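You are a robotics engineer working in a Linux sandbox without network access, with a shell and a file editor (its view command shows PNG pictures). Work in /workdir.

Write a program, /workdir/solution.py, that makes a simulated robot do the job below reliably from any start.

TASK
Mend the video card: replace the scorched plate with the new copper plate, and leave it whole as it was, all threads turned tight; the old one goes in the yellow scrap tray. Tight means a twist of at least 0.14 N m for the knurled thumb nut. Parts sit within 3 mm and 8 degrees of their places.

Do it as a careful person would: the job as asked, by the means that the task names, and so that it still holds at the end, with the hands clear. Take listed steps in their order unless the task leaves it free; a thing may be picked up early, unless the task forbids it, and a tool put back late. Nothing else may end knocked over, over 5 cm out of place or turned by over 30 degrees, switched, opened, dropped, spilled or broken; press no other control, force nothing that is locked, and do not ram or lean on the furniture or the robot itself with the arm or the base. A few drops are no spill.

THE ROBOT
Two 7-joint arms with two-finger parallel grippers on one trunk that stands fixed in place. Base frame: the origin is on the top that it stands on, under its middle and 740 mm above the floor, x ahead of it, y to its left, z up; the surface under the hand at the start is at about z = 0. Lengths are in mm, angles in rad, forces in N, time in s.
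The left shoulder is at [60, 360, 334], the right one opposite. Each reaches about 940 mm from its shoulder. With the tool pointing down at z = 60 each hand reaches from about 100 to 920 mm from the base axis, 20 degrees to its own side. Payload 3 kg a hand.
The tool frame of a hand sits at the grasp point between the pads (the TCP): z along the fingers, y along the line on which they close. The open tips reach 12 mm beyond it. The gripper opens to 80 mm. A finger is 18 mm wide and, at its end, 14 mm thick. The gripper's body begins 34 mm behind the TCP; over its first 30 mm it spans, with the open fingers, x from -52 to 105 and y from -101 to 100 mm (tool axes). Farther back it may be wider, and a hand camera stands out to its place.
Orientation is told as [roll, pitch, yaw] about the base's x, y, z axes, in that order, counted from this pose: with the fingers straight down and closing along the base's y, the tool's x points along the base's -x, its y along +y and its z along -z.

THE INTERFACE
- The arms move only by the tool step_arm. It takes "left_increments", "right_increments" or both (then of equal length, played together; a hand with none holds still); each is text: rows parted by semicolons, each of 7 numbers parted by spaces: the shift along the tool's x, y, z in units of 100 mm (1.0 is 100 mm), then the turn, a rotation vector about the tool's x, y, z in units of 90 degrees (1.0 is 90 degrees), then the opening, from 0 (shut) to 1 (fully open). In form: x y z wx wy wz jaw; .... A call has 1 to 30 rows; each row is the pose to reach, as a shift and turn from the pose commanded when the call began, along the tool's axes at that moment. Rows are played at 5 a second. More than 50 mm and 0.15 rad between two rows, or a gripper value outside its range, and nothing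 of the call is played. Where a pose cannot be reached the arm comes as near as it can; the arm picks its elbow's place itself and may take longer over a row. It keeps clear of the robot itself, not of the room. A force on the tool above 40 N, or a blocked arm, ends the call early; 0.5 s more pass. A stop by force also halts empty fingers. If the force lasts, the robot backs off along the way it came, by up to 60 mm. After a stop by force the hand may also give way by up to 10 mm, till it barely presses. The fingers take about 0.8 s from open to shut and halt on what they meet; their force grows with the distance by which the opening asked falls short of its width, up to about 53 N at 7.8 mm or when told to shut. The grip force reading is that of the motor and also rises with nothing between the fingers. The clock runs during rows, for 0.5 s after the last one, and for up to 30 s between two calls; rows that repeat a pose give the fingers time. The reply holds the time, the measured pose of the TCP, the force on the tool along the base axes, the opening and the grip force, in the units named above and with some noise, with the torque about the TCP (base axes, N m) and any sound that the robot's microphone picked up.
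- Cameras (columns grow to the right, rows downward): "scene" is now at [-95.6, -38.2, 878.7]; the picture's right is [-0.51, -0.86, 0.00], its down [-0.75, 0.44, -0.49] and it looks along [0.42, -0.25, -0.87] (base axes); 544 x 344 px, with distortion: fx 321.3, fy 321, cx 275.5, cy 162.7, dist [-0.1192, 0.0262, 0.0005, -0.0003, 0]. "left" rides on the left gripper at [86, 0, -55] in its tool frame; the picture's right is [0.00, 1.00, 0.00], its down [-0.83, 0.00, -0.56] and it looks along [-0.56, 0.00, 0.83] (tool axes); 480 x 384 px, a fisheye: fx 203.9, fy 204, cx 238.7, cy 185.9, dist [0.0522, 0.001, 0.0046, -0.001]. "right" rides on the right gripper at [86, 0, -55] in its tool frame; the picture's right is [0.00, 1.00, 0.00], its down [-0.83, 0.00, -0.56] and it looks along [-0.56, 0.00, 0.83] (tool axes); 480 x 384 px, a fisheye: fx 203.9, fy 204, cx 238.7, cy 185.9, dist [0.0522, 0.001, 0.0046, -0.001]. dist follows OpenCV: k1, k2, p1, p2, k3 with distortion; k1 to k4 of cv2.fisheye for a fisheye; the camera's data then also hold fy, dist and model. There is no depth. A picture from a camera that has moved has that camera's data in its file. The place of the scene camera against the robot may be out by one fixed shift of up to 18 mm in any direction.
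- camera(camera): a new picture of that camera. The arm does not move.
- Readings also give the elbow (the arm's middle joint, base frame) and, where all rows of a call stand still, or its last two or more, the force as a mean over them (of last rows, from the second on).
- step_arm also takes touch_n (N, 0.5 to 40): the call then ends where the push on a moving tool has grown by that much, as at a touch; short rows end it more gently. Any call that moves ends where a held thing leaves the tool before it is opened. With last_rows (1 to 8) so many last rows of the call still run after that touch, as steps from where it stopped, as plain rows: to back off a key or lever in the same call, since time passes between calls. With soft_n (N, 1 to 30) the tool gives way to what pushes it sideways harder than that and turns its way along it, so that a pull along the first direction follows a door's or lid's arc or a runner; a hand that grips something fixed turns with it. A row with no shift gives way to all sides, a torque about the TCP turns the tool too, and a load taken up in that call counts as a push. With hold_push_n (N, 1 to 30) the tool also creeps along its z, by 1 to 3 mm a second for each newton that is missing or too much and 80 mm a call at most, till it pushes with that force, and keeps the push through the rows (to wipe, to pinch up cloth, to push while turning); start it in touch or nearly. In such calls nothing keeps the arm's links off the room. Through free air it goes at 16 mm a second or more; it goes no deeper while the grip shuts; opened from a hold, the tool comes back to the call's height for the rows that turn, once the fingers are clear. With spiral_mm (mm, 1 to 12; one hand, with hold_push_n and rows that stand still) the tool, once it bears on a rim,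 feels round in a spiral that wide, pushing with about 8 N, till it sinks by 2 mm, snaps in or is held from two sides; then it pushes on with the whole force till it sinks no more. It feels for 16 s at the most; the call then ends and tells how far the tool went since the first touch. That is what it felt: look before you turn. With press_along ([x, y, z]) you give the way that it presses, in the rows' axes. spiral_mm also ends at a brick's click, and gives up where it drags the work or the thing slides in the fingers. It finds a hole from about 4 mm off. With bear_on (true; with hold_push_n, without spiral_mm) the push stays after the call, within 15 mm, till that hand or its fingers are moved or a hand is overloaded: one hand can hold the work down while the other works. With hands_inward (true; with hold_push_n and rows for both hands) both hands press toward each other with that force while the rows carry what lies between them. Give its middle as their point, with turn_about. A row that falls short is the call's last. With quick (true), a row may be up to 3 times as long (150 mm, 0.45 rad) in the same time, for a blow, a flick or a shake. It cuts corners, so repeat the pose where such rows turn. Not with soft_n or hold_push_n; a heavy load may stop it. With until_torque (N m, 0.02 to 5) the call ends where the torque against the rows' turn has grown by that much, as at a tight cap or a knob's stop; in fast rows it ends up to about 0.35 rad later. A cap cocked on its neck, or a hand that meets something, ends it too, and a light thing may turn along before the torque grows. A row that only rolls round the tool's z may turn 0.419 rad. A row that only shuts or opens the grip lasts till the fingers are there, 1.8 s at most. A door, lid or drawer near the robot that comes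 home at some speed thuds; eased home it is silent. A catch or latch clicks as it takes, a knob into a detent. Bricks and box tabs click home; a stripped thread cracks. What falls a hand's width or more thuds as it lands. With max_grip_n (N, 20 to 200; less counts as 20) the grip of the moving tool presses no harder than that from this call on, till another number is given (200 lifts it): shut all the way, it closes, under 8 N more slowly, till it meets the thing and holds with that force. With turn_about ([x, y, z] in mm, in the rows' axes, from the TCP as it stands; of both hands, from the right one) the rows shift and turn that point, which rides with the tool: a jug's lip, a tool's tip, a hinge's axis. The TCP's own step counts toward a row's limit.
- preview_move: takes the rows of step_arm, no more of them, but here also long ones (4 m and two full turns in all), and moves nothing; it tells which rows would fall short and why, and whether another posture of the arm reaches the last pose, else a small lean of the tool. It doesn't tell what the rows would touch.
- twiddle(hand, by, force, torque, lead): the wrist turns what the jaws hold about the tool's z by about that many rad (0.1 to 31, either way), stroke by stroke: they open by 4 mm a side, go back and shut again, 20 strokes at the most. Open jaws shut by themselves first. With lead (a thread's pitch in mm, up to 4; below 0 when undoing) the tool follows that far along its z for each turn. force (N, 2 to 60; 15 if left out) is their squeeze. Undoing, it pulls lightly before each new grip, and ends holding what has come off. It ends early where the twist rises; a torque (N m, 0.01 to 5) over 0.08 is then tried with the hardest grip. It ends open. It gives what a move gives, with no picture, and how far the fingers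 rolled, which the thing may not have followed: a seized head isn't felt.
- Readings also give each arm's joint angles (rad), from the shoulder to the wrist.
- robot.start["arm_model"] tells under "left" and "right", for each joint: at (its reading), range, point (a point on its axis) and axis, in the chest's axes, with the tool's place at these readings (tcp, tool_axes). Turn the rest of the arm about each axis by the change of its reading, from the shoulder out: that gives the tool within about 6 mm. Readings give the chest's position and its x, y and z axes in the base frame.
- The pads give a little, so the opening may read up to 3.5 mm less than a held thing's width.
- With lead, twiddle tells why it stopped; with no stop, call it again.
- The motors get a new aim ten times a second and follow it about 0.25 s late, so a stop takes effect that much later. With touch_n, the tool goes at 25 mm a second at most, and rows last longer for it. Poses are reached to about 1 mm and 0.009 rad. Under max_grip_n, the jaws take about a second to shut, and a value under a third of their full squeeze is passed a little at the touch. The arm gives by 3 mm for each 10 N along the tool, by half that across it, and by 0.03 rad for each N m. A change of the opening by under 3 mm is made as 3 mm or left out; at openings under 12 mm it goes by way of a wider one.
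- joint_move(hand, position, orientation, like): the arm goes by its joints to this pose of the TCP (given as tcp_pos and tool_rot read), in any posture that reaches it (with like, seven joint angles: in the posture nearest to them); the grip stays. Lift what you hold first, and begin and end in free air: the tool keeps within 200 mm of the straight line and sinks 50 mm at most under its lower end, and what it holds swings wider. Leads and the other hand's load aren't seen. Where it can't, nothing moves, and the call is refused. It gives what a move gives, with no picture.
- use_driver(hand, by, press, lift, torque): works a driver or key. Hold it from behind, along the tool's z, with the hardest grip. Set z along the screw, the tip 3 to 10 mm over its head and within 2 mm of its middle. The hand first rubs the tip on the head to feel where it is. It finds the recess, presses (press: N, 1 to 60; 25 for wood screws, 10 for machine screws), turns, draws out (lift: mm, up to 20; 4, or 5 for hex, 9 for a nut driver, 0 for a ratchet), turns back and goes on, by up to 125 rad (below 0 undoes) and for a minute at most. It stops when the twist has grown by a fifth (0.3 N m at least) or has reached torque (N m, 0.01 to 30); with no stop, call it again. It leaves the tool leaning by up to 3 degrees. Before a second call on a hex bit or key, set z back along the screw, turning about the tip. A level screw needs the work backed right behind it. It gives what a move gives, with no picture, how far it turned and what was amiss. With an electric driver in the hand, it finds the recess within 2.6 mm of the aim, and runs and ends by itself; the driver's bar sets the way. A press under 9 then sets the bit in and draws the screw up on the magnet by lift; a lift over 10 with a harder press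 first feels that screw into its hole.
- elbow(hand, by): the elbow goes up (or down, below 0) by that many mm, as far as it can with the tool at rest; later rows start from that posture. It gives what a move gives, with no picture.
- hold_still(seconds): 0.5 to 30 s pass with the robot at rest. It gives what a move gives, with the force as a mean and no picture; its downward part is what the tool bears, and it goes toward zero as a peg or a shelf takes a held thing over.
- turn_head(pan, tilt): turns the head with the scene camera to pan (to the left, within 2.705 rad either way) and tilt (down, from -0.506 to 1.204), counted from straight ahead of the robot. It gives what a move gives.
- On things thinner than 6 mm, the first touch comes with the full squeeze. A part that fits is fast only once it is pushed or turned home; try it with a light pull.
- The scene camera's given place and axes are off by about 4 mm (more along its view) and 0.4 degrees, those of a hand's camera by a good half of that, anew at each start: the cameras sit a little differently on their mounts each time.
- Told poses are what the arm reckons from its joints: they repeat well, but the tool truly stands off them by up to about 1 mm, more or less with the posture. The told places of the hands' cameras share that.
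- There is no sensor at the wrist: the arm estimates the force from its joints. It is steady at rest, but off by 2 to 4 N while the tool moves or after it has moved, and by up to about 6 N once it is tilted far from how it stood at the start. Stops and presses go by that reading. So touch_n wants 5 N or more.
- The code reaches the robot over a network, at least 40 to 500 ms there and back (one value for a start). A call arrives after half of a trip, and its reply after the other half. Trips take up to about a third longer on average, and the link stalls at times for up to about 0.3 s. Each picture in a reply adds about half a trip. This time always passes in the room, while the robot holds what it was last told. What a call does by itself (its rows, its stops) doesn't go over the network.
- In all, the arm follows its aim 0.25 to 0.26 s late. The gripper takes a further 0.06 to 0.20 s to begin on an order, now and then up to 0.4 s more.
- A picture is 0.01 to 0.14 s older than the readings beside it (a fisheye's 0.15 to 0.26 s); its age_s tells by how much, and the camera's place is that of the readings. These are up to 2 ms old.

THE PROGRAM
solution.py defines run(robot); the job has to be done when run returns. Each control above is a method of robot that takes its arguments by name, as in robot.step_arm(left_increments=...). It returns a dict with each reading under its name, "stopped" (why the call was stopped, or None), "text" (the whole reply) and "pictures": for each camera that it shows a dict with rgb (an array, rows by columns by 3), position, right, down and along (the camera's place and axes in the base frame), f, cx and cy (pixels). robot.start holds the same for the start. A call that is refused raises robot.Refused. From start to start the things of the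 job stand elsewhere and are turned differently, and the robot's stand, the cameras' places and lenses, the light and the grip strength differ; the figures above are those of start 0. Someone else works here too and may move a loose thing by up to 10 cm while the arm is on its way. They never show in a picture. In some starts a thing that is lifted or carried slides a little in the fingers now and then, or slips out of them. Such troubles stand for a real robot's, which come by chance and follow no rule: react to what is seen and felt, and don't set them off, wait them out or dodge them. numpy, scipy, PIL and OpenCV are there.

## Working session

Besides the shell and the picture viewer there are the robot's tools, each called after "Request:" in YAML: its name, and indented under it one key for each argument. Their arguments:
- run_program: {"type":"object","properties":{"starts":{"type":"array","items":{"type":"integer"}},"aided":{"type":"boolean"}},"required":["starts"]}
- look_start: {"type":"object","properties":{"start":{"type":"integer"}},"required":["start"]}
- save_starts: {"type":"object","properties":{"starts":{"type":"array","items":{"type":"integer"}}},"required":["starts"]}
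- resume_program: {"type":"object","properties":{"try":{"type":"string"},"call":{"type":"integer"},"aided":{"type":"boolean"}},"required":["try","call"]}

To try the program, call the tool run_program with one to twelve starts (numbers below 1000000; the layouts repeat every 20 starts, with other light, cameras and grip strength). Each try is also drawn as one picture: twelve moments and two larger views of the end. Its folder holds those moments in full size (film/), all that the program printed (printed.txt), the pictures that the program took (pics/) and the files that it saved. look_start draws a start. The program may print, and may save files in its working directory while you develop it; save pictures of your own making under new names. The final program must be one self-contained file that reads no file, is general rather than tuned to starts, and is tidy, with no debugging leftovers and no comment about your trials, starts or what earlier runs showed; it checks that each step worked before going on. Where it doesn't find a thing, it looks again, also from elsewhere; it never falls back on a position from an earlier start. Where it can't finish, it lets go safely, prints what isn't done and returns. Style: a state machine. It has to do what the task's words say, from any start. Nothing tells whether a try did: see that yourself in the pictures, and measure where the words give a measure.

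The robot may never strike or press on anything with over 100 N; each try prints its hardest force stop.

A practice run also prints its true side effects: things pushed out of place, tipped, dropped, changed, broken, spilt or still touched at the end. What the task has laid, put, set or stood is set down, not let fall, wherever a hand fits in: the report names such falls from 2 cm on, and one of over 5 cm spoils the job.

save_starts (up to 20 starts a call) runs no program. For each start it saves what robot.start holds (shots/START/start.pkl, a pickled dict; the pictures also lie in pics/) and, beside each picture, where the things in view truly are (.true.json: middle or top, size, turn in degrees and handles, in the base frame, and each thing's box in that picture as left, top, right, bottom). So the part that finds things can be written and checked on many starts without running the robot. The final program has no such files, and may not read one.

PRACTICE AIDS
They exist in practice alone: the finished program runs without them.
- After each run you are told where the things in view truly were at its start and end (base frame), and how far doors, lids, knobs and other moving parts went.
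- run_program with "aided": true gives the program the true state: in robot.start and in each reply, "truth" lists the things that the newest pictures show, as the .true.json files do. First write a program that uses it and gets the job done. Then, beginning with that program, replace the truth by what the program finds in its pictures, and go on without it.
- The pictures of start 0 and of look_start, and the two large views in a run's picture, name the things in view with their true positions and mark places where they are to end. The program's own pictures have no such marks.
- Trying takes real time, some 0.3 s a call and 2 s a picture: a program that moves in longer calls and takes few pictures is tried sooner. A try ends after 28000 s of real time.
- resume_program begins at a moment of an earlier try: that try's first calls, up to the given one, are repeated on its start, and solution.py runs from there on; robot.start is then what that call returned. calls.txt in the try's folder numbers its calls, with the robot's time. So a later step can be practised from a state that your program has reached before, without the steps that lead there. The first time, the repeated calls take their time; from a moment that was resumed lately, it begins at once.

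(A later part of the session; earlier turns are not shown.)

```bash
cd /workdir && cat src/70_job*
```

```text
# ----------------------------------------------------------------------------- the job

MOST_TROUBLES_IN_A_STEP = 12
MOST_TROUBLES = 30
MOST_TURNS = 14
TIGHT_TWIST = 0.17
TURNING_GRIP = 32
LONGEST_SLIDE = 15.0


class State(enum.Enum):
    SURVEY = 'find the card, the tray and the copper plate'
    UNDO_NUT = 'undo the thumb nuts'
    PARK_NUT = 'take the thumb nuts off'
    PARK_COOLER = 'take the shroud and the heat sink off'
    SCRAP_OLD_PLATE = 'put the scorched plate in the tray'
    FIT_NEW_PLATE = 'fit the copper plate'
    SEAT_COOLER = 'put the heat sink and the shroud back'
    SET_NUT = 'put the thumb nuts back'
    TIGHTEN_NUT = 'turn the thumb nuts tight'
    INSPECT = 'check the card'
    RECOVER = 'put things right after a trouble'
    DONE = 'done'


PUTTING_STATES = (State.SCRAP_OLD_PLATE, State.FIT_NEW_PLATE, State.SEAT_COOLER, State.SET_NUT)


class Job:
    """The state machine. A state's method does one step and checks it; what is known then gives the next state."""

    def __init__(self, robot):
        self.robot, self.room = robot, Room()
        self.arms = {hand: Arm(robot, hand, self.room) for hand in SIDE}
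        self.hand = Handling(self.arms['right'], self.room)
        self.card, self.views = None, []
        self.shroud = Part('shroud', SHROUD, self.room)
        self.sink = Part('heat sink', SINK, self.room)
        self.old_plate = Part('scorched plate', OLD_PLATE, self.room)
        self.new_plate = Part('copper plate', NEW_PLATE, self.room)
        self.tray = Part('tray', TRAY, self.room)
        self.nuts = [Part(name, NUT, self.room) for name in ('first nut', 'second nut')]
        self.surveyed = self.inspected = False
        self.step, self.part = State.SURVEY, None
        self.trouble, self.troubles, self.moved = None, [], None

    @property
    def arm(self):
        return self.hand.arm

    def on_card(self, z, along=0.0):
        return self.card @ level(along, 0, z)

    def is_on_stud(self, nut):
        return nut is not self.hand.carried and nut.is_at(shifted(nut.home, z=2), 8)

    def next_step(self):
        """The state that comes next, and the part that it deals with."""
        if not self.surveyed:
            return State.SURVEY, None
        if not self.new_plate.fitted:
            for nut in self.nuts:
                if not nut.is_parked():
                    return (State.UNDO_NUT if self.is_on_stud(nut) else State.PARK_NUT), nut
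            for part in (self.shroud, self.sink):
                if not part.is_parked():
                    return State.PARK_COOLER, part
            if not self.old_plate.fitted:
                return State.SCRAP_OLD_PLATE, self.old_plate
            return State.FIT_NEW_PLATE, self.new_plate
        for part in (self.sink, self.shroud):
            if not part.fitted:
                return State.SEAT_COOLER, part
        for nut in reversed(self.nuts):
            if not nut.tight:
                return (State.TIGHTEN_NUT if self.is_on_stud(nut) else State.SET_NUT), nut
        return (State.DONE if self.inspected else State.INSPECT), None

    def run(self):
        state = self.step
        while state is not State.DONE:
            self.hand.variety = 4.0 * self.troubles.count((self.step, self.part))
            try:
                getattr(self, state.name.lower())()
            except (Trouble, self.robot.Refused) as trouble:
                print(f'Trouble at "{state.value}": {trouble}.')
                self.troubles.append((self.step, self.part))
                if self.troubles.count(self.troubles[-1]) > MOST_TROUBLES_IN_A_STEP or len(self.troubles) > MOST_TROUBLES:
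                    break
                self.trouble, state = trouble, State.RECOVER
            else:
                self.step, self.part = self.next_step()
                state = self.step
        self.let_go()
        steps = list(State)
        left = [later.value for later in steps[steps.index(self.step):steps.index(State.RECOVER)]]
        print('Not done: ' + '; '.join(left) + '.' if left else 'The card is mended.')

    def let_go(self):
        """Sets down what the hand may still hold, and takes the hand away."""
        hand, arm = self.hand, self.arm
        with contextlib.suppress(Trouble, self.robot.Refused):
            if hand.carried is not None:
                self.lay_aside(self.parking_spots(hand.carried))
        with contextlib.suppress(Trouble, self.robot.Refused):
            if hand.carried is not None:
                arm.lower(arm.aim[2, 3] - 12, 6, speed=20)
                hand.release()
            hand.open_fingers()
            arm.stand_by()

    # ---- finding things

    def use(self, hand):
        """Makes one arm the working one, with the other out of its way."""
        self.arms[other(hand)].stand_by()
        self.hand.arm = self.arms[hand]

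    def head_views(self):
        yield View(self.robot.camera(camera='scene')['pictures']['scene'])
        for arm in self.arms.values():
            arm.stand_by()
        for pan, tilt in ((0, 1.2), (-0.9, 1.1), (0.9, 1.1), (0, 0.8), (-1.8, 1.1), (1.8, 1.1)):
            self.robot.turn_head(pan=pan, tilt=tilt)
            yield View(self.robot.camera(camera='scene')['pictures']['scene'])

    def calibrate(self, views, place):
        """Corrects the working camera's mount from views of the shroud; gives that one's pose, or None."""
        place, quality, shift = fit_outline(views, SHROUD, redness, place, calibrate=True)
        if quality < 0.7:
            return None
        self.arm.lens_shift = shift
        return place

    def calibrate_closely(self, views):
        """Adds views from near to those from high up; gives the shroud's pose as the near ones show it."""
        near = self.hand.look_round(self.shroud.place[:3, 3], TRAVEL_HEIGHT + 5)
        place = self.calibrate(views + near, self.shroud.place)
        if place is None:
            raise Trouble('the shroud does not show clearly')
        self.arm.calibrated = True
        return fit_outline(near, SHROUD, redness, place, reach=4.0)[0]

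    def change_hands(self, part):
        """Lets the other arm go on if it can reach a part."""
        hand, room = self.arm.hand, self.room_at_rest()
        if not any(room.can_reach(other(hand), way_up(other(hand), part.place @ grip)[::-1]) for _, grip in part.kind.grips):
            return
        self.use(other(hand))
        try:
            if not self.arm.calibrated:
                self.calibrate_closely(self.hand.look_round(self.shroud.place[:3, 3], OVERVIEW_HEIGHT))
        except Trouble:
            self.use(hand)

    def overview(self, hand, spot):
        """Looks down on a spot with one hand; gives the card's pose if it lies there."""
        self.use(hand)
        self.views = self.hand.look_round(spot, OVERVIEW_HEIGHT)
        for guess in list(SHROUD.guesses(self.views, spot, SHROUD_TOP, 200)):
            place = self.calibrate(self.views, guess)
            if place is not None:
                return at_height(place, 0)
        return None

    def find_card(self):
        for head_view in self.head_views():
            for spot in red_patches(head_view)[:1]:
                card = self.overview(min(SIDE, key=lambda hand: norm(spot - shoulder(hand))), spot)
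                if card is not None:
                    return card
        raise Trouble('the card is not to be seen')

    def room_at_rest(self):
        """The room with nothing low on the table and the arms out of each other's way."""
        room = copy.copy(self.room)
        room.low, room.joints = {}, {side: REST for side in SIDE}
        return room

    def ease(self, hand):
        """How well an arm reaches the places of the job."""
        room = self.room_at_rest()
        parts = [self.sink, self.new_plate, self.old_plate, *self.nuts]
        reached = [np.mean([room.can_stand(hand, part.place @ grip) for _, grip in part.kind.grips]) for part in parts]
        reached.append(np.mean([room.can_stand(hand, self.tray.place @ grip) for _, grip in OLD_PLATE.grips]))
        return float(np.log(np.array(reached) + 0.001).sum()) + (0.5 if hand == self.arm.hand else 0.0)

    def note_card(self, card):
        self.card = card
        self.room.work = carry(card, (40, -100, 0))[:2]
        self.room.low.update(card_solids(card))
        self.shroud.begin_at(self.on_card(SHROUD_TOP))
        self.sink.begin_at(self.on_card(FAN_TOP))
        self.old_plate.begin_at(self.on_card(SEAT_TOP))
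        self.hand.pocket = self.old_plate.home
        for nut, end in zip(self.nuts, (1, -1)):
            nut.begin_at(self.on_card(NUT_TOP, end * STUD_SPACING))

    def may_lie_at(self, part, kind, place):
        """Whether a part could rest on something there, and no twin of it does."""
        points = carry(place, kind.body)
        under = max(solid.top * (solid.ground_distance(points).min() < 3) for solid in self.room.pieces(part.name))
        taken = part in self.nuts and any(nut.is_at(place, 18) for nut in self.nuts if nut is not part)
        return -5 < points[:, 2].min() < under + 8 and not taken

    def sightings(self, part, views, near, reach):
        """The kinds and poses in which views show a part round a pose, the likeliest first.

        It is taken to lie flat at a height that is known unless another pose fits clearly better.
        """
        def fitted(kind, start, spread, doubt):
            place, quality = kind.fit(views, start, spread)
            return doubt + 0.1 * gap(place, near)[0] / reach - quality, quality, kind, place

        def distinct(fits):
            fits = cheapest_first(fits)
            return [fit for i, fit in enumerate(fits) if all(gap(fit[3], better[3])[0] > 30 for better in fits[:i])]

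        def plausible(fits):
            return [fit for fit in fits if fit[1] > fit[2].sure and self.may_lie_at(part, *fit[2:])]

        fits, kinds = [], (NUT, LYING_NUT) if part in self.nuts else (part.kind,)
        for kind in kinds:
            starts = [level(*near[:3, 3], yaw_of(near))] + [part.home] * int(gap(part.home, near)[0] < reach + 40)
            for z in {round(near[2, 3]), kind.size[2], kind.size[2] + BOARD_TOP, round(part.home[2, 3])}:
                starts += kind.guesses(views, near[:3, 3], z, reach)
            fits += [fitted(kind, start, LYING_FLAT, 0.0) for start in starts]
            fits += [fitted(kind, start, LEVEL_ANYWHERE, 0.05) for start in starts]
        for kind in kinds[::-1] * 2:
            if not any(fit[1] > CLEAR_FIT - 0.05 for fit in plausible(fits)):
                rough = distinct(fit for fit in fits if fit[2] is kind and fit[1] > 0.15)[:3]
                fits += [fitted(kind, fit[3] @ rest, ANY_POSE, 0.12) for fit in rough for rest in kind.rests]
        return [fit[2:] for fit in distinct(plausible(fits))]

    def likely_places(self, part):
        """Where a part was last, then where it shows from high up."""
        yield part.place
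        for centre in (part.place, self.card):
            views = self.hand.look_round(centre[:2, 3], OVERVIEW_HEIGHT)
            yield from [place for _, place in self.sightings(part, views, part.place, 400)[:3]]

    def locate(self, part):
        """Looks for a part till it shows from near. On its stud or on the table, that tells more than the views do."""
        for near in self.likely_places(part):
            views = self.hand.look_round(near[:2, 3], 150)
            for kind, found in self.sightings(part, views, near, 70)[:1]:
                place = min((way for _, way in any_way_round(kind, [(0, found)])), key=lambda way: gap(way, part.place)[1])
                flat = level(*place[:3, 3], yaw_of(place))
                over_table = all(piece.ground_distance(place[:3, 3]) > 0 for piece in self.room.pieces(part.name))
                if kind is NUT and norm(place[:2, 3] - part.home[:2, 3]) < 4:
                    place = at_height(part.home, np.clip(place[2, 3], NUT_TOP, NUT_LOOSE_TOP))
                elif over_table and place[2, 3] < kind.size[2] + 4 and tilt_of(place) < (0.04 if kind.is_long else 0.1):
                    place = kind.fit(views, at_height(flat, kind.size[2]))[0]
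                elif tilt_of(place) < 0.04:
                    place = flat
                elif kind is LYING_NUT:
                    place = unrolled(place)
                part.kind = kind
                part.put(place)
                return
        raise Trouble(f'the {part.name} is not to be seen')

    def parking_spots(self, part):
        """Free places on the table for a part, as (cost, pose)."""
        step, kind = 5, part.kind
        offsets = np.arange(-510, 511, step)
        ground = carry(self.card, grid(offsets, offsets))
        free = (np.nan_to_num(colour_at(self.views, bare, ground)).max(0) > 0.5).astype(np.uint8)
        free = cv2.distanceTransform(cv2.morphologyEx(free, cv2.MORPH_CLOSE, np.ones((5, 5))), cv2.DIST_L2, 5) * step
        for solid in [solid for name, solid in self.room.low.items() if name != part.name] + self.room.tall:
            free = np.minimum(free, solid.ground_distance(ground))
        cells = np.argwhere(norm(ground - self.card[:3, 3], axis=-1)[::3, ::3] < 400) * 3
        where = ground[cells[:, 0], cells[:, 1]]
        reach = norm((where - shoulder(self.arm.hand))[:, :2], axis=-1)
        effort = (norm(where - part.place[:3, 3], axis=-1) / 30 + np.maximum(np.abs(reach - 430) - 170, 0) / 8
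                  + np.maximum(110 - self.room.tall_slack(where[:, None] + (0, 0, 90), 0), 0) / 5)
        spots = []
        for yaw in np.arange(0, max(kind.period, 0.1), math.pi / 6):
            under = cells[:, None] + np.round(carry(level(0, 0, 0, yaw), kind.underside)[:, 1::-1] / step).astype(int)
            least = free[under[..., 0], under[..., 1]].min(-1)
            cost = np.where(least < 25, np.inf, effort + np.maximum(60 - least, 0) / 4)
            for _ in range(9 if kind.period else 16):
                best = cost.argmin()
                if np.isfinite(cost[best]):
                    spots.append((cost[best], level(*where[best, :2], kind.size[2], yaw_of(self.card) + yaw)))
                    cost[norm(where - where[best], axis=-1) < 55] = np.inf
        if not spots:
            raise Trouble('there is no free place on the table')
        cheapest = min(cost for cost, _ in spots)
        return any_way_round(kind, [(cost - cheapest, spot) for cost, spot in spots])

    def seats(self, part):
        """The poses in which a part is where it has to end, as (cost, pose)."""
        if part is self.old_plate:
            floor = at_height(self.tray.place, TRAY_FLOOR + OLD_PLATE.size[2])
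            return any_way_round(OLD_PLATE, [(0, floor), (2, floor @ level(0, 0, 0, math.pi / 4))])
        if part is self.new_plate:
            return any_way_round(NEW_PLATE, [(0, self.old_plate.home)])
        if part in self.nuts:
            seats = any_way_round(NUT, [(0, at_height(part.home, NUT_LOOSE_TOP))])
            return [(cost, seat @ KNOB_IN_NUT) for cost, seat in seats] if part.kind is LYING_NUT else seats
        return [(0, part.home)]

    # ---- the states

    def survey(self):
        self.room.work = None
        for arm in self.arms.values():
            arm.rise(OVERVIEW_HEIGHT + 20)
        card = self.find_card()
        tray = TRAY.find(self.views, card[:3, 3], TRAY.size[2], 450)
        plate = NEW_PLATE.find(self.views, card[:3, 3], HOLDER_TOP, 420)
        if tray is None or plate is None:
            raise Trouble('the tray or the copper plate is not to be seen')
        if (inv(card) @ tray)[1, 3] < 0:
            card = card @ level(0, 0, 0, math.pi)
        leaflet = find_leaflet(self.views, card)
        if leaflet is None:
            raise Trouble('the leaflet is not to be seen')
        self.room.tall = leaflet_solids(leaflet)
        self.tray.begin_at(tray)
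        self.new_plate.begin_at(plate)
        self.room.low['holder'] = holder_solid(self.views, plate)
        self.note_card(card)
        best = max(SIDE, key=self.ease)
        if best != self.arm.hand and self.overview(best, card[:3, 3]) is None:
            raise Trouble('the other hand does not see the card')
        self.note_card(at_height(self.calibrate_closely(self.views), 0))
        self.surveyed = True

    def undo_nut(self):
        """Ends with the nut in the hand, so that it can't catch in its thread again."""
        hand, arm, nut = self.hand, self.arm, self.part
        grip, stroke = hand.take_up_turning(nut, -1)
        start = arm.aim
        for _ in np.arange(0, MOST_TURNS, -stroke / (2 * math.pi)):
            squeeze = FULL_GRIP if nut.place[2, 3] < NUT_TOP + THREAD_PITCH else TURNING_GRIP
            start, whole = hand.turn(nut, start, stroke, squeeze)
            if whole and nut.place[2, 3] > NUT_LOOSE_TOP - 1:
                gripped, z = arm.aim, arm.tool[2, 3]
                if arm.move(shifted(gripped, z=5), speed=5, rest=1, touch_n=12) and arm.tool[2, 3] - z > 3:
                    nut.put(arm.tool @ inv(grip))
                    hand.lift(nut, grip)
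                    return
                arm.move(gripped)
            hand.wind_back(start, stroke)
        raise Trouble('the nut does not come off')

    def lay_aside(self, spots):
        """Sets the held part down on the table and looks where it lies."""
        hand, part = self.hand, self.hand.carried
        spot = hand.bring(spots)
        hand.set_down(spot)
        part.put(level(*part.place[:2, 3], spot[2, 3], yaw_of(part.place)))
        hand.confirm(part, 12)
        part.put(part.place)

    def keep_spot_for(self, part):
        """Marks the place where a part of the cooler is likely to be put once what lies on it is off."""
        room, low = self.room, self.room.low
        over = [self.shroud, part] + [nut for nut in self.nuts if not nut.is_parked()]
        room.low = {name: solid for name, solid in low.items() if name not in [upper.name for upper in over]}
        try:
            plans = room.plans(self.arm.hand, self.hand.skims(part, part.kind.grips, self.parking_spots(part)), 2)
        finally:
            room.low = low
        if plans:
            room.low['kept for the ' + part.name] = Box(plans[0][2][1], part.kind.size, ())

    def park(self, part, suits=lambda spot: True):
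        for later in (self.sink, self.shroud):
            if later is not part and not later.is_parked() and 'kept for the ' + later.name not in self.room.low:
                self.keep_spot_for(later)
        self.room.low.pop('kept for the ' + part.name, None)
        spots = [(cost, spot) for cost, spot in self.parking_spots(part) if suits(spot)]
        if self.hand.carried is None:
            self.hand.fetch(part, spots, spare=True)
        self.lay_aside(spots)

    def park_nut(self):
        self.park(self.part)

    def park_cooler(self):
        self.park(self.part)

    def scrap_old_plate(self):
        hand, plate = self.hand, self.old_plate
        hand.fetch(plate, self.seats(plate))
        spot = hand.bring(self.seats(plate))
        hand.confirm(self.tray, 12)
        hand.set_down(spot)
        plate.put(at_height(plate.place, spot[2, 3]))
        hand.confirm(plate, 15)
        plate.fitted = True

    def fit(self, part, entry, play):
        """Fetches a part and lowers it into a seat that begins so high above its end.

        A long part that has slid in the fingers shows well how it sits and is aimed anew; a small one is gripped anew.
        """
        hand, seats = self.hand, self.seats(part)
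        slid = hand.fetch(part, seats)
        for _ in range(4):
            if slid > (LONGEST_SLIDE if part.kind.is_long else FIRM_HOLD):
                raise Trouble(f'the {part.name} slid in the fingers')
            seat = hand.bring(seats)
            slid = hand.slide()
            if slid <= FIRM_HOLD:
                break
        else:
            raise Trouble(f'the {part.name} keeps sliding in the fingers')
        if not hand.insert(seat, entry, play):
            raise Trouble(f'the {part.name} does not go into its place')
        hand.release()
        if part.kind is LYING_NUT:
            part.kind = NUT
            part.put(seat @ inv(KNOB_IN_NUT))
            self.locate(part)
        else:
            part.put(seat)
            hand.confirm(part, 3)
        part.fitted = True

    def fit_new_plate(self):
        self.fit(self.new_plate, 3, 1.5)

    def seat_cooler(self):
        foot = self.part.home[2, 3] - self.part.kind.size[2]
        self.fit(self.part, STUD_TOP - foot, 2.0)

    def set_nut(self):
        self.fit(self.part, STUD_TOP + NUT.size[2] - NUT_LOOSE_TOP, 3.5)

    def tighten_nut(self):
        """Turns till the pads slip round the nut, which they do well before its thread would strip.

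        The twist's reading drifts as the arm moves, so only the twist that goes when the fingers open counts.
        It rises and falls as the pads pass the nut's corners, so the strokes differ in length.
        """
        hand, arm, nut = self.hand, self.arm, self.part
        _, longest = hand.take_up_turning(nut, 1)
        start, turns, twists = arm.aim, 0.0, []
        while sum(twist > TIGHT_TWIST for twist in twists) < 3:
            if turns > MOST_TURNS:
                raise Trouble('the nut does not come tight')
            seated = nut.place[2, 3] < NUT_TOP + 1
            stroke = longest - seated * (len(twists) % 3) * FLAT_ANGLE / 3
            start, whole = hand.turn(nut, start, stroke, TURNING_GRIP + 4 * max(0.0, turns - 10))
            turns += stroke / (2 * math.pi)
            gripping = arm.twist
            if whole and arm.set_jaw(TURNING_GAP):
                twists.append(gripping - arm.twist)
            hand.wind_back(start, stroke)
        print(f'The {nut.name} is tight with {sorted(twists)[-2]:.2f} N m.')
        nut.put(nut.home)
        nut.tight = True

    def inspect(self):
        views = self.hand.look_round(self.card[:3, 3], TRAVEL_HEIGHT + 15)
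        for part in (*self.nuts, self.shroud):
            place, quality = part.kind.fit(views, part.home, ANY_POSE)
            if quality < part.kind.sure or norm(place[:3, 3] - part.home[:3, 3]) > 2.5:
                self.part, part.tight = part, False
                raise Trouble(f'the {part.name} does not sit as it did')
        self.inspected = True

    def work_round(self, part):
        """Where the arm has found no way with a part, it moves that to an easier place; next the other arm goes on."""
        if self.step in PUTTING_STATES and part is not self.moved:
            self.moved = part
            with contextlib.suppress(NoWay):
                grips = self.hand.grips_for(part, self.seats(part))
                return self.park(part, lambda spot: any(self.hand.takes_easily(part, spot, grip) for grip in grips))
        self.moved = None
        return self.change_hands(part)

    def lies_in_tray(self, part):
        corners = carry(inv(self.tray.place) @ part.place, part.kind.body)
        return np.abs(corners[:, :2]).max() < TRAY.size[0] / 2 and corners[:, 2].max() < 0

    def recover(self):
        hand, part = self.hand, self.part
        if hand.carried is not None:
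            self.lay_aside(self.parking_spots(hand.carried))
        else:
            hand.open_fingers()
            if part is not None:
                self.locate(part)
        if part is self.old_plate:
            self.locate(self.tray)
            part.fitted = self.lies_in_tray(part)
        if part is not None and isinstance(self.trouble, NoWay):
            self.work_round(part)


def any_way_round(kind, targets):
    return [(cost, target @ level(0, 0, 0, yaw)) for cost, target in targets for yaw in kind.same_looks()]


def run(robot):
    Job(robot).run()
```

```bash
cd /workdir && cat src/10_geometry.py src/20_kinematics.py src/30_planner.py
```

```text
"""Mends a video card: swaps the scorched plate under its cooler for the new copper plate.

Lengths are in mm, angles in rad, forces in N. A pose is a 4 x 4 matrix in the base frame.
"""
import contextlib
import copy
import dataclasses
import enum
import itertools
import math

import cv2
import numpy as np
from scipy.sparse.csgraph import dijkstra
from scipy.spatial.transform import Rotation

# ----------------------------------------------------------------------------- geometry

FINGERS_DOWN = np.diag([-1.0, 1.0, -1.0, 1.0])
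inv = np.linalg.inv
norm = np.linalg.norm


def wrap(angle, period=2 * math.pi):
    return (angle + period / 2) % period - period / 2


def pose(position=(0, 0, 0), turn=(0, 0, 0)):
    matrix = np.eye(4)
    matrix[:3, :3] = Rotation.from_rotvec(np.asarray(turn, float)).as_matrix()
    matrix[:3, 3] = position
    return matrix


def level(x, y, z=0.0, yaw=0.0):
    return pose((x, y, z), (0, 0, yaw))


def shifted(matrix, x=0.0, y=0.0, z=0.0):
    return level(x, y, z) @ matrix


def at_height(matrix, z):
    return shifted(matrix, z=z - matrix[2, 3])


def yaw_of(matrix):
    return math.atan2(matrix[1, 0], matrix[0, 0])


def tilt_of(matrix):
    return math.acos(min(1.0, abs(matrix[2, 2])))


def turn_of(matrix):
    return Rotation.from_matrix(matrix[:3, :3]).as_rotvec()


def carry(matrix, points):
    """Points given in the frame of a pose, in the frame that the pose is given in."""
    return np.asarray(points, float) @ matrix[:3, :3].T + matrix[:3, 3]


def carry_each(matrices, points):
    return np.array([carry(matrix, points) for matrix in matrices])


def gap(a, b):
    """Distance and angle between two poses."""
    between = inv(a) @ b
    return norm(between[:3, 3]), norm(turn_of(between))


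def blend(a, b, share):
    between = inv(a) @ b
    return a @ pose(between[:3, 3] * share, turn_of(between) * share)


def densify(path, step, turn_step):
    """The poses after the first along a path, no more than a step apart."""
    poses = []
    for a, b in zip(path, path[1:]):
        distance, angle = gap(a, b)
        count = max(1, math.ceil(distance / step - 1e-6), math.ceil(angle / turn_step - 1e-6))
        poses += [blend(a, b, i / count) for i in range(1, count + 1)]
    return poses


def grid(xs, ys, z=0.0):
    return np.stack(np.broadcast_arrays(*np.meshgrid(xs, ys), z), -1)


class Box:
    """A solid block, given by the pose of the middle of its top and its size.

    Its pieces (x, y, z, length, width, height), smaller blocks in its frame, give its shape more closely.
    """

    def __init__(self, top, size, pieces=None):
        self.half = np.array(size, float) / 2
        self.to_box = inv(top @ level(0, 0, -self.half[2]))
        self.top = top[2, 3] + np.abs(top[2, :2]) @ self.half[:2]
        self.pieces = [self] if pieces is None else [Box(top @ level(*piece[:3]), piece[3:]) for piece in pieces]

    def distance(self, points):
        beyond = np.abs(carry(self.to_box, points)) - self.half
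        return norm(np.maximum(beyond, 0), axis=-1) + np.minimum(beyond.max(-1), 0)

    def ground_distance(self, points):
        return norm(np.maximum(np.abs(carry(self.to_box, points)[..., :2]) - self.half[:2], 0), axis=-1)


# ----------------------------------------------------------------------------- the robot's shape

SIDE = {'right': 1.0, 'left': -1.0}
JOINT_OFFSETS = [(0, 0, 0), (0, 0, -1), (0, 316, 1), (82.5, 0, 1), (-82.5, 384, -1), (0, 0, 1), (88, 0, 1)]
JOINT_SIGNS = np.array([1, 1, 1, -1, 1, -1, 1])
TOOL_LENGTH = 207.0
JOINT_LOW = np.array([-2.862, -1.728, -2.862, 0.105, -2.862, -0.576, -3.648])
JOINT_HIGH = np.array([2.862, 1.728, 2.862, 3.037, 2.862, 3.124, 2.077])

# Balls (x, y, z, radius) that cover each link in its own frame; the last frame is the tool's.
LINK_BALLS = [
    [(0, -80, 0, 58), (0, -30, 0, 60), (0, -10, -60, 58), (0, 0, -120, 58), (0, 0, -170, 58)],
    [(0, 0, 30, 60), (0, 0, 80, 58), (0, -60, 15, 58), (0, -120, 0, 58), (0, -170, 0, 58)],
    [(0, 0, -60, 55), (0, 0, -100, 58), (40, 25, -35, 55), (82, 60, 0, 55), (82, 20, 0, 55)],
    [(0, 0, 20, 55), (0, 0, 60, 55), (-40, 35, 25, 55), (-82, 95, 0, 58), (-82, 60, 0, 55)],
    [(0, 0, -220, 58), (0, 45, -180, 48), (0, 75, -135, 35), (0, 85, -95, 35), (0, 90, -55, 38),
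     (0, 55, 0, 50), (0, 80, 0, 50)],
    [(0, 0, 0, 50), (0, 0, -15, 48), (45, 15, 0, 50), (88, 35, 0, 48), (88, -10, 0, 48)],
    [],
    [(0, 0, -130, 46), (-7, 0, -82, 48), (87, 0, -63, 22), (70, 0, -90, 18), (45, 0, -115, 22)]
    + [(0, y, -48, 14) for y in (-88, 88)] + [(0, y, z, 31) for y in (-72, -36, 0, 36, 72) for z in (-82, -65)],
]
# Points on a finger, from the middle of its pad.
FINGER = np.array([(x, y, z) for x in np.linspace(-9, 9, 5) for y, z in
                   ((0, -8), (0, 12), (5, 12), (10, 12), (14.5, 12), (14.5, -6), (21, -14), (27, -22), (27, -34))])
BALL_LINK = np.array([link for link, balls in enumerate(LINK_BALLS) for _ in balls])
BALL_CENTRE = np.array([ball[:3] for balls in LINK_BALLS for ball in balls], float)
BALL_RADIUS = np.array([ball[3] for balls in LINK_BALLS for ball in balls], float)


def other(hand):
    return 'left' if hand == 'right' else 'right'


def shoulder(hand):
    return np.array([60.0, -360.0 * SIDE[hand], 334.0])


def about_z(angle):
    cos, sin = np.cos(angle), np.sin(angle)
    matrix = np.zeros(np.shape(angle) + (3, 3))
    matrix[..., 0, 0], matrix[..., 0, 1], matrix[..., 1, 0], matrix[..., 1, 1] = cos, -sin, sin, cos
    matrix[..., 2, 2] = 1
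    return matrix


def about_x(quarters):
    return np.array([[1.0, 0, 0], [0, 1 - abs(quarters), -quarters], [0, quarters, 1 - abs(quarters)]])


def mirrored(hand, matrix):
    """The left arm is the right one's mirror image: turns a pose of the one into that of the other."""
    mirror = np.diag([1.0, SIDE[hand], 1.0, 1.0])
    return mirror @ matrix @ mirror


def link_frames(joints):
    """Origins and axes of the right arm's seven links and its tool, for any array of postures."""
    angles = np.asarray(joints, float) * JOINT_SIGNS + [0, 0, 0, 0, 0, math.pi, math.pi]
    origin = np.broadcast_to(shoulder('right'), angles.shape[:-1] + (3,))
    rotation = np.eye(3)
    origins, rotations = [], []
    for index, (across, along, quarters) in enumerate(JOINT_OFFSETS):
        origin = origin + rotation @ np.array([across, -along * quarters, 0.0])
        rotation = rotation @ about_x(quarters) @ about_z(angles[..., index])
        origins.append(origin)
        rotations.append(rotation)
    origins.append(origin + rotation[..., 2] * TOOL_LENGTH)
    return np.stack(origins, -2), np.stack(rotations + [rotation], -3)


def tool_pose(hand, joints):
    origins, rotations = link_frames(joints)
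    matrix = level(*origins[-1])
    matrix[:3, :3] = rotations[-1]
    return mirrored(hand, matrix)


def arm_shape(hand, joints, load=np.zeros((1, 3))):
    """The centres of an arm's balls, and the places of points in its tool's frame."""
    origins, rotations = link_frames(joints)
    side = (1, SIDE[hand], 1)
    balls = origins[..., BALL_LINK, :] + (rotations[..., BALL_LINK, :, :] * BALL_CENTRE[:, None, :]).sum(-1)
    points = origins[..., -1:, :] + (load * side) @ np.swapaxes(rotations[..., -1, :, :], -1, -2)
    return balls * side, points * side


def postures_at(hand, tool, wrist_step=0.04):
    """The arm's postures that give a tool pose, swept over the last joint's range."""
    tool = mirrored(hand, tool)
    q7 = np.arange(JOINT_LOW[6], JOINT_HIGH[6], wrist_step)
    wrist = tool[:3, :3] @ about_z(-q7 - math.pi) @ about_x(-1)
    wrist_point = tool[:3, 3] - tool[:3, 2] * TOOL_LENGTH - 88 * wrist[..., 0]
    back = np.einsum('nij,ni->nj', wrist, shoulder('right') - wrist_point)
    upper, fore = math.hypot(316, 82.5), math.hypot(384, 82.5)
    cosine = (upper ** 2 + fore ** 2 - (back * back).sum(-1)) / (2 * upper * fore)
    q4 = math.pi + math.atan2(82.5, 316) + math.atan2(82.5, 384) - np.arccos(np.clip(cosine, -1, 1))
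    across = 82.5 - 82.5 * np.cos(q4) + 316 * np.sin(q4)
    along = -384 - 316 * np.cos(q4) - 82.5 * np.sin(q4)
    sine = back[:, 2] / across
    exists = (np.abs(cosine) < 1) & (np.abs(sine) < 1)
    first = np.arcsin(np.clip(sine, -1, 1))
    found = []
    for q5 in (first, wrap(math.pi - first)):
        q6 = np.arctan2(along, across * np.cos(q5)) - np.arctan2(back[:, 1], back[:, 0])
        rest = wrist @ about_z(-q6) @ about_x(-1) @ about_z(-q5) @ about_x(1) @ about_z(q4) @ about_x(-1)
        q2 = np.arccos(np.clip(rest[:, 2, 2], -1, 1))
        for sign in (1, -1):
            q1 = np.arctan2(sign * rest[:, 1, 2], sign * rest[:, 0, 2])
            q3 = np.arctan2(sign * rest[:, 2, 1], -sign * rest[:, 2, 0])
            bend = wrap(math.pi - q6 - 1.27) + 1.27
            found.append(np.stack([q1, sign * q2, q3, q4, q5, bend, q7], -1)[exists])
    found = np.concatenate(found)
    return found[((found > JOINT_LOW) & (found < JOINT_HIGH)).all(-1)]


def jacobian_of(origins, rotations):
    """What each joint does to the tool, in m and rad."""
    axes = rotations[..., :7, :, 2] * JOINT_SIGNS[:, None]
    return np.concatenate([np.cross(axes, origins[..., -1:, :] - origins[..., :7, :]) / 1000, axes], -1)


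def least_motion(jacobian, error):
    square = np.swapaxes(jacobian, 1, 2) @ jacobian + 1e-5 * np.eye(6)
    return (jacobian @ np.linalg.solve(square, error[..., None]))[..., 0]


def follow(hand, postures, tools):
    """How postures go on along close tool poses with the least joint motion; nan where they can't."""
    joints = np.array(postures, float)
    course = np.full((len(joints), len(tools), 7), np.nan)
    alive = np.arange(len(joints))
    for index, tool in enumerate(mirrored(hand, np.array(tools))):
        moving = alive
        for _ in range(12):
            now = joints[moving]
            origins, rotations = link_frames(now)
            twist = tool[:3, :3] @ np.swapaxes(rotations[:, -1], 1, 2)
            turn = (twist[:, [2, 0, 1], [1, 2, 0]] - twist[:, [1, 2, 0], [2, 0, 1]]) / 2
            error = np.concatenate([(tool[:3, 3] - origins[:, -1]) / 1000, turn], -1)
            jacobian = jacobian_of(origins, rotations)
            step = least_motion(jacobian, error)
            stuck = ((now <= JOINT_LOW) & (step < 0)) | ((now >= JOINT_HIGH) & (step > 0))
            if stuck.any():
                step = least_motion(jacobian * ~stuck[..., None], error)
            size = np.abs(step).max(-1)
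            joints[moving] = np.clip(now + step / np.maximum(size / 0.2, 1)[:, None], JOINT_LOW, JOINT_HIGH)
            moving = moving[(size > 0.05) | (norm(error, axis=-1) > 0.02)]
            if not len(moving):
                break
        alive = np.setdiff1d(alive, moving)
        if not len(alive):
            break
        course[alive, index] = joints[alive]
    return course


# ----------------------------------------------------------------------------- keeping clear

COLUMNS = np.array([(66.0, -354.0), (66.0, 354.0)])
COLUMN_KEEP_OUT = 98.5
MAST_BAR = Box(level(-16, 0, 104), (178, 54, 18))
BASE_FEET = [Box(level(-30, y, 80), (130, 150, 80)) for y in (-360, 360)]
NEAR_BALLS, FAR_BALLS, MOVING_BALLS, HAND_BALLS = BALL_LINK <= 2, BALL_LINK >= 4, BALL_LINK >= 2, BALL_LINK == 7
SELF_PAIRS = (BALL_LINK[NEAR_BALLS, None] < 2) | (BALL_LINK[FAR_BALLS] > 4)
SELF_MARGINS = np.choose(BALL_LINK[FAR_BALLS] - 4, (32, 11, 0, 19))
SELF_GAPS = BALL_RADIUS[NEAR_BALLS, None] + BALL_RADIUS[FAR_BALLS] + SELF_MARGINS
UNSEEN_HEIGHT = 285.0
WORK_RADIUS = 550.0
TRAVEL_HEIGHT = 115.0
TRAVEL_TILT = 0.68
AMPLE_SLACK = 16.0
ROUTE_MARGINS = (15, 10, 4)
WRIST_ROOM = 206.0
COLUMN_ROOM = 235.0
JOINT_WEIGHTS = np.array([1, 1, 1, 1, 0.7, 0.7, 0.25])


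def cheapest_first(options):
    return sorted(options, key=lambda option: option[0])


def distances(a, b):
    square = (a * a).sum(-1)[..., :, None] + (b * b).sum(-1)[..., None, :] - 2 * a @ np.swapaxes(b, -1, -2)
    return np.sqrt(np.maximum(square, 0))


def mast_distance(points):
    x, y, z = np.moveaxis(points, -1, 0)
    radius = np.hypot(x, y)
    foot = np.hypot(np.maximum(radius - 50, 0), np.maximum(z - 48, 0))
    neck = np.hypot(np.maximum(radius - 40, 0), np.maximum(z - 120, 0))
    pole = np.hypot(x + 0.22 * np.maximum(z - 100, 0), y) - 28
    return np.minimum(np.minimum(foot, neck), np.minimum(pole, MAST_BAR.distance(points)))


def leaned(tool, towards, angle):
    """A tool's pose turned about its grasp point so that its back moves towards a level direction."""
    axis = np.cross((0, 0, 1), towards)
    return pose(tool[:3, 3], max(angle, 0.0) * axis / max(norm(axis), 1e-9)) @ level(*-tool[:3, 3]) @ tool


def raised(hand, tool, rise):
    """A tool's pose lifted, and righted if it lies very flat.

    It first keeps to the plane of its pads. Near the arm's own column it moves out once it is clear,
    and leans to give the wrist room.
    """
    tool = shifted(tool, *-tool[:2, 1] * tool[2, 1] / (1.01 - tool[2, 1] ** 2) * np.clip(rise, 0, 35))
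    away = (tool[:3, 3] - shoulder(hand)) * (1, 1, 0)
    top = shifted(tool, *away[:2] / norm(away) * np.clip(min(rise - 35, COLUMN_ROOM - norm(away)), 0, None), rise)
    top = leaned(top, top[:3, 2], (tilt_of(top) - TRAVEL_TILT) * np.clip(rise / 35, 0, 1))
    out = (carry(top, (0, 0, -TOOL_LENGTH)) - shoulder(hand)) * (1, 1, 0)
    return leaned(top, out, min(min(rise, top[2, 3] - 70) / 100, (WRIST_ROOM - norm(out)) / TOOL_LENGTH))


def way_up(hand, tool):
    """Poses from a tool's up to the height of travel."""
    rise = max(TRAVEL_HEIGHT - tool[2, 3], 35)
    return [raised(hand, tool, rise * share) for share in (0, 0.3, 0.62, 1)]


def unsteadiness(hand, postures, tools):
    """The cost of coming near a singular posture low over the table: there the force readings run wild."""
    low = [tool[2, 3] < TRAVEL_HEIGHT - 20 for tool in tools]
    if not any(low):
        return 0.0
    jacobians = jacobian_of(*link_frames(follow(hand, postures, tools)[:, low]))
    return 500 * np.maximum(0.055 - np.linalg.svd(jacobians, compute_uv=False)[..., -1].min(-1), 0)


@dataclasses.dataclass
class Load:
    """What a hand carries: its points in the tool's frame, the tool's pose while it is level, and how far it may lean."""

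    points: np.ndarray
    upright: np.ndarray
    lean: float


NO_LOAD = Load(np.zeros((0, 3)), FINGERS_DOWN, 0.75)


class Room:
    """What the arms keep clear of: the robot itself, the table and the things seen on it.

    Away from the place of work, and everywhere until that has been seen, they stay high.
    """

    def __init__(self):
        self.work = None
        self.tall = []
        self.low = {}
        self.joints = {}
        self.load = NO_LOAD
        self.trail = {hand: np.zeros((0, 7)) for hand in SIDE}

    @contextlib.contextmanager
    def carrying(self, kind, grip):
        self.load = Load(carry(inv(grip), kind.body), pose(turn=turn_of(grip)), kind.lean)
        try:
            yield
        finally:
            self.load = NO_LOAD

    def tall_slack(self, balls, radius):
        """By how many mm balls are clear of the robot's fixed parts and the tall things, beyond the margins."""
        parts = [mast_distance(balls) - 7]
        parts += [np.maximum(norm(balls[..., :2] - column, axis=-1) - COLUMN_KEEP_OUT, balls[..., 2] - 190)
                  for column in COLUMNS]
        parts += [foot.distance(balls) - 20 for foot in BASE_FEET]
        parts += [solid.distance(balls) - 8 for solid in self.tall]
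        return (np.minimum.reduce(parts) - radius).min(-1)

    def fixed_slack(self, balls, radius):
        """The same for all that doesn't move."""
        underside = balls[..., 2] - radius
        seen = -1000.0 if self.work is None else WORK_RADIUS - norm(balls[..., :2] - self.work, axis=-1) - radius
        parts = [np.maximum(underside - UNSEEN_HEIGHT, seen), 4 * (underside - 12)]
        parts += [5 * (solid.distance(balls) - radius) for solid in self.low.values()]
        return np.minimum(np.minimum.reduce(parts).min(-1), self.tall_slack(balls, radius))

    def pieces(self, but=None):
        return [piece for name, solid in self.low.items() if name != but for piece in solid.pieces]

    def finger_room(self, hand, tool, opening, but):
        """By how many mm the open fingers miss the table and all things but one as they come down to a pose."""
        finger = FINGER + (0, opening / 2, 0)
        points = carry_each([raised(hand, tool, rise) for rise in (1, 10, 20)], np.vstack([finger, finger * (1, -1, 1)]))
        return min(points[..., 2].min(), *(piece.distance(points).min() for piece in self.pieces(but)))

    def hand_slack(self, tools):
        return self.fixed_slack(carry_each(tools, BALL_CENTRE[HAND_BALLS]), BALL_RADIUS[HAND_BALLS])

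    def slack(self, hand, joints, travelling=False):
        """By how many mm postures are clear of everything, beyond the margins."""
        joints = np.asarray(joints, float)
        load = self.load
        balls, held = arm_shape(hand, np.nan_to_num(joints), np.vstack([load.upright[2, :3], (0, 0, 0), load.points]))
        moving, radius = balls[..., MOVING_BALLS, :], BALL_RADIUS[MOVING_BALLS]
        own = distances(balls[..., NEAR_BALLS, :], balls[..., FAR_BALLS, :]) - SELF_GAPS
        partner = arm_shape(other(hand), self.joints[other(hand)])[0]
        ends = np.sort(200 * np.minimum(joints - JOINT_LOW, JOINT_HIGH - joints) - 8, -1)
        parts = [
            ends[..., 0] if travelling else np.maximum(ends[..., 0], np.minimum(ends[..., 1] - 10, 9)),
            100 * (joints[..., 3] - 0.5),
            own[..., SELF_PAIRS].min(-1),
            ((distances(moving, partner) - BALL_RADIUS).min(-1) - radius - 25).min(-1),
            self.fixed_slack(moving, radius),
        ]
        if travelling:
            up, tcp = held[..., 0, 2] - held[..., 1, 2], held[..., 1, :]
            parts += [self.fixed_slack(held[..., 1:, :], np.r_[20.0, np.zeros(len(load.points))])]
            parts += [3 * (tcp[..., 2] - TRAVEL_HEIGHT + 12), 200 * (load.lean - np.arccos(np.clip(up, -1, 1)))]
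            parts += [solid.distance(tcp) - 55 for solid in self.tall]
        return np.where(np.isnan(joints).any(-1), -1000.0, np.minimum.reduce(parts))

    def slack_along(self, hand, postures, tools):
        return self.slack(hand, follow(hand, postures, tools)).min(-1)

    def starts_for(self, hand, tools, most=24):
        """Postures at the first of close tool poses that can follow the rest, with their least slack."""
        postures = postures_at(hand, tools[0])
        postures = postures[np.abs(postures[:, 2]) < 2.3]
        slack = self.slack(hand, postures, travelling=True)
        postures, slack = postures[slack > 0], slack[slack > 0]
        keep = np.unique(np.linspace(0, len(postures) - 1, min(most, len(postures))).astype(int))
        postures, slack = postures[keep], slack[keep]
        if len(postures) and len(tools) > 1:
            slack = np.minimum(slack, self.slack_along(hand, postures, tools[1:]))
        return postures[slack > 0], slack[slack > 0]

    def plans(self, hand, options, wanted, from_here=False):
        """The best of the (cost, path, detail) options, which come cheapest first, as (posture, path, detail)."""
        joints, found, merits, effort = self.joints[hand], [], [], 0
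        least = -4.0 if from_here else 0.0
        for cost, path, detail in options:
            better = sum(merit > AMPLE_SLACK - cost - 3 for merit in merits)
            if better >= wanted or effort > (25 if better else 60 if found else 120):
                break
            tools = densify(path, 30, 0.3)
            if self.hand_slack(tools or path).min() <= least:
                continue
            effort += 1
            if from_here:
                postures, slack = joints[None], self.slack_along(hand, [joints], tools)
            else:
                postures, slack = self.starts_for(hand, path[:1] + tools)
            if len(slack) and slack.max() > least:
                merit = np.minimum(slack, AMPLE_SLACK) + 0.02 * np.minimum(slack, 60) - cost
                merit -= unsteadiness(hand, postures, tools)
                merits.append(merit.max())
                effort_to_get_there = 1.5 * np.abs(postures - joints) @ JOINT_WEIGHTS
                found += [(loss, (posture, path, detail)) for loss, posture in zip(effort_to_get_there - merit, postures)]
        return [plan for _, plan in cheapest_first(found)]

    def can_stand(self, hand, tool):
        return self.hand_slack([tool])[0] > 0 and (self.slack(hand, postures_at(hand, tool, 0.08)) > 0).any()

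    def can_reach(self, hand, path):
        """Whether the arm can follow a path that begins at the height of travel."""
        return self.hand_slack(path).min() > 0 and len(self.starts_for(hand, path[:1] + densify(path, 30, 0.3))[0]) > 0

    def free_ones(self, hand, postures, margin):
        return postures[self.slack(hand, postures, travelling=True) > margin + 1]

    def free_between(self, hand, a, b, margin):
        span = np.abs(b - a).max()
        share = np.linspace(0, 1, 3 + int(span / 0.04))
        slack = self.slack(hand, a + share[:, None] * (b - a), travelling=True)
        near_ends = np.minimum(min(slack[0] - 2, 0) + 40 * span * share,
                               min(slack[-1] - 2, 0) + 40 * span * (1 - share))
        return (slack >= np.minimum(near_ends, margin)).all()

    def waypoints(self, hand, start, goal, seed):
        """Free postures round two ends and between them, the more and the farther out the higher the seed."""
        chance = np.random.default_rng(seed)
        ends = [tool_pose(hand, start), tool_pose(hand, goal)]
        ways = [(0, 0, 1)] + [(math.cos(yaw), math.sin(yaw), 0.3) for yaw in np.arange(8) * math.pi / 4 + seed]
        groups = [(3, follow(hand, [end], [shifted(tool, *30 * i * np.array(way)) for i in range(1, 9)])[0, 1::2])
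                  for end, tool in zip((start, goal), ends) for way in ways]
        for end in (start, goal):
            groups += [(12, end + chance.normal(0, spread, (150, 7))) for spread in (0.1, 0.25)]
        between, load = [], self.load
        for share in chance.random(80 + 80 * seed):
            position = ends[0][:3, 3] + share * (ends[1] - ends[0])[:3, 3] + chance.normal(0, 140 + 40 * seed, 3)
            position[2] = max(position[2] if load is NO_LOAD or seed else 0, TRAVEL_HEIGHT + 50 * chance.random())
            lean = chance.normal(0, (load.lean / 3, load.lean / 3, 0))
            between.append(postures_at(hand, pose(position, lean) @ level(0, 0, 0, 7 * chance.random()) @ load.upright, 0.1))
        between = chance.permutation(np.concatenate(between))[:1200 + 1200 * seed]
        if tilt_of(load.upright) < load.lean / 4:
            between[:, 6] = start[6] + chance.uniform(-0.2, 1.2, len(between)) * (goal - start)[6]
            between[:, 6] += chance.normal(0, 0.4 + 0.3 * seed, len(between))
        groups.append((220 + 120 * seed, between))
        return np.concatenate([self.free_ones(hand, group, ROUTE_MARGINS[seed])[:count] for count, group in groups])

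    def remember(self, hand, postures):
        """Adds the postures of a route to the arm's trail, so that a narrow way is found again."""
        for posture in postures:
            if not (np.abs(self.trail[hand][-3:] - posture).max(-1) < 0.03).any():
                self.trail[hand] = np.vstack([self.trail[hand][-200:], posture])

    def route(self, hand, start, goal, seed=0):
        """Postures that lead from one to another by straight joint moves, or None."""
        margin = ROUTE_MARGINS[seed]
        if seed == 0 and self.free_between(hand, start, goal, margin):
            self.remember(hand, (start, goal))
            return [goal]
        trail = self.free_ones(hand, self.trail[hand], margin - 6)
        nodes = np.vstack([start, goal, trail, self.waypoints(hand, start, goal, seed)])
        length = norm((nodes[:, None] - nodes) * JOINT_WEIGHTS, axis=-1)
        cost = length + 0.3 * length ** 2 + 0.3
        steps = 2 + np.arange(len(trail) - 1)
        cost[steps, steps + 1] = cost[steps + 1, steps] = cost[steps, steps + 1] / (1 + 4 * seed)
        cost[0, 1] = 0
        free = set()
        for _ in range(600):
            before = dijkstra(cost, indices=0, return_predecessors=True)[1]
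            if before[1] < 0:
                return None
            chain = [1]
            while chain[0] != 0:
                chain.insert(0, before[chain[0]])
            edges = [edge for edge in zip(chain, chain[1:]) if edge not in free]
            for i, j in edges:
                if self.free_between(hand, nodes[i], nodes[j], margin):
                    free.add((i, j))
                else:
                    cost[i, j] = cost[j, i] = 0
            if free.issuperset(edges):
                self.remember(hand, nodes[chain])
                return list(nodes[chain[1:]])
        return None

    def height_under(self, points, margin):
        """The top of the highest low thing near each point."""
        tops = [np.where(solid.ground_distance(points) < margin, solid.top, 0.0) for solid in self.low.values()]
        return np.maximum.reduce(tops + [np.zeros(points.shape[:-1])])

    def skim(self, path, underside):
        """A path's poses, each set as low as lets points of the tool's frame pass over the things on the table."""
        tools = path[:1] + densify(path, 20, 0.2)
        points = carry_each(tools, underside)
        lifts = (np.maximum(self.height_under(points, 30) + 11, 38) - points[..., 2]).max(-1)
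        heights = np.array([tool[2, 3] for tool in tools]) + lifts
        steps = np.arange(len(tools))
        heights = (heights - 15 * np.abs(steps[:, None] - steps)).max(-1)
        return [at_height(tool, z) for tool, z in zip(tools, heights)]
```

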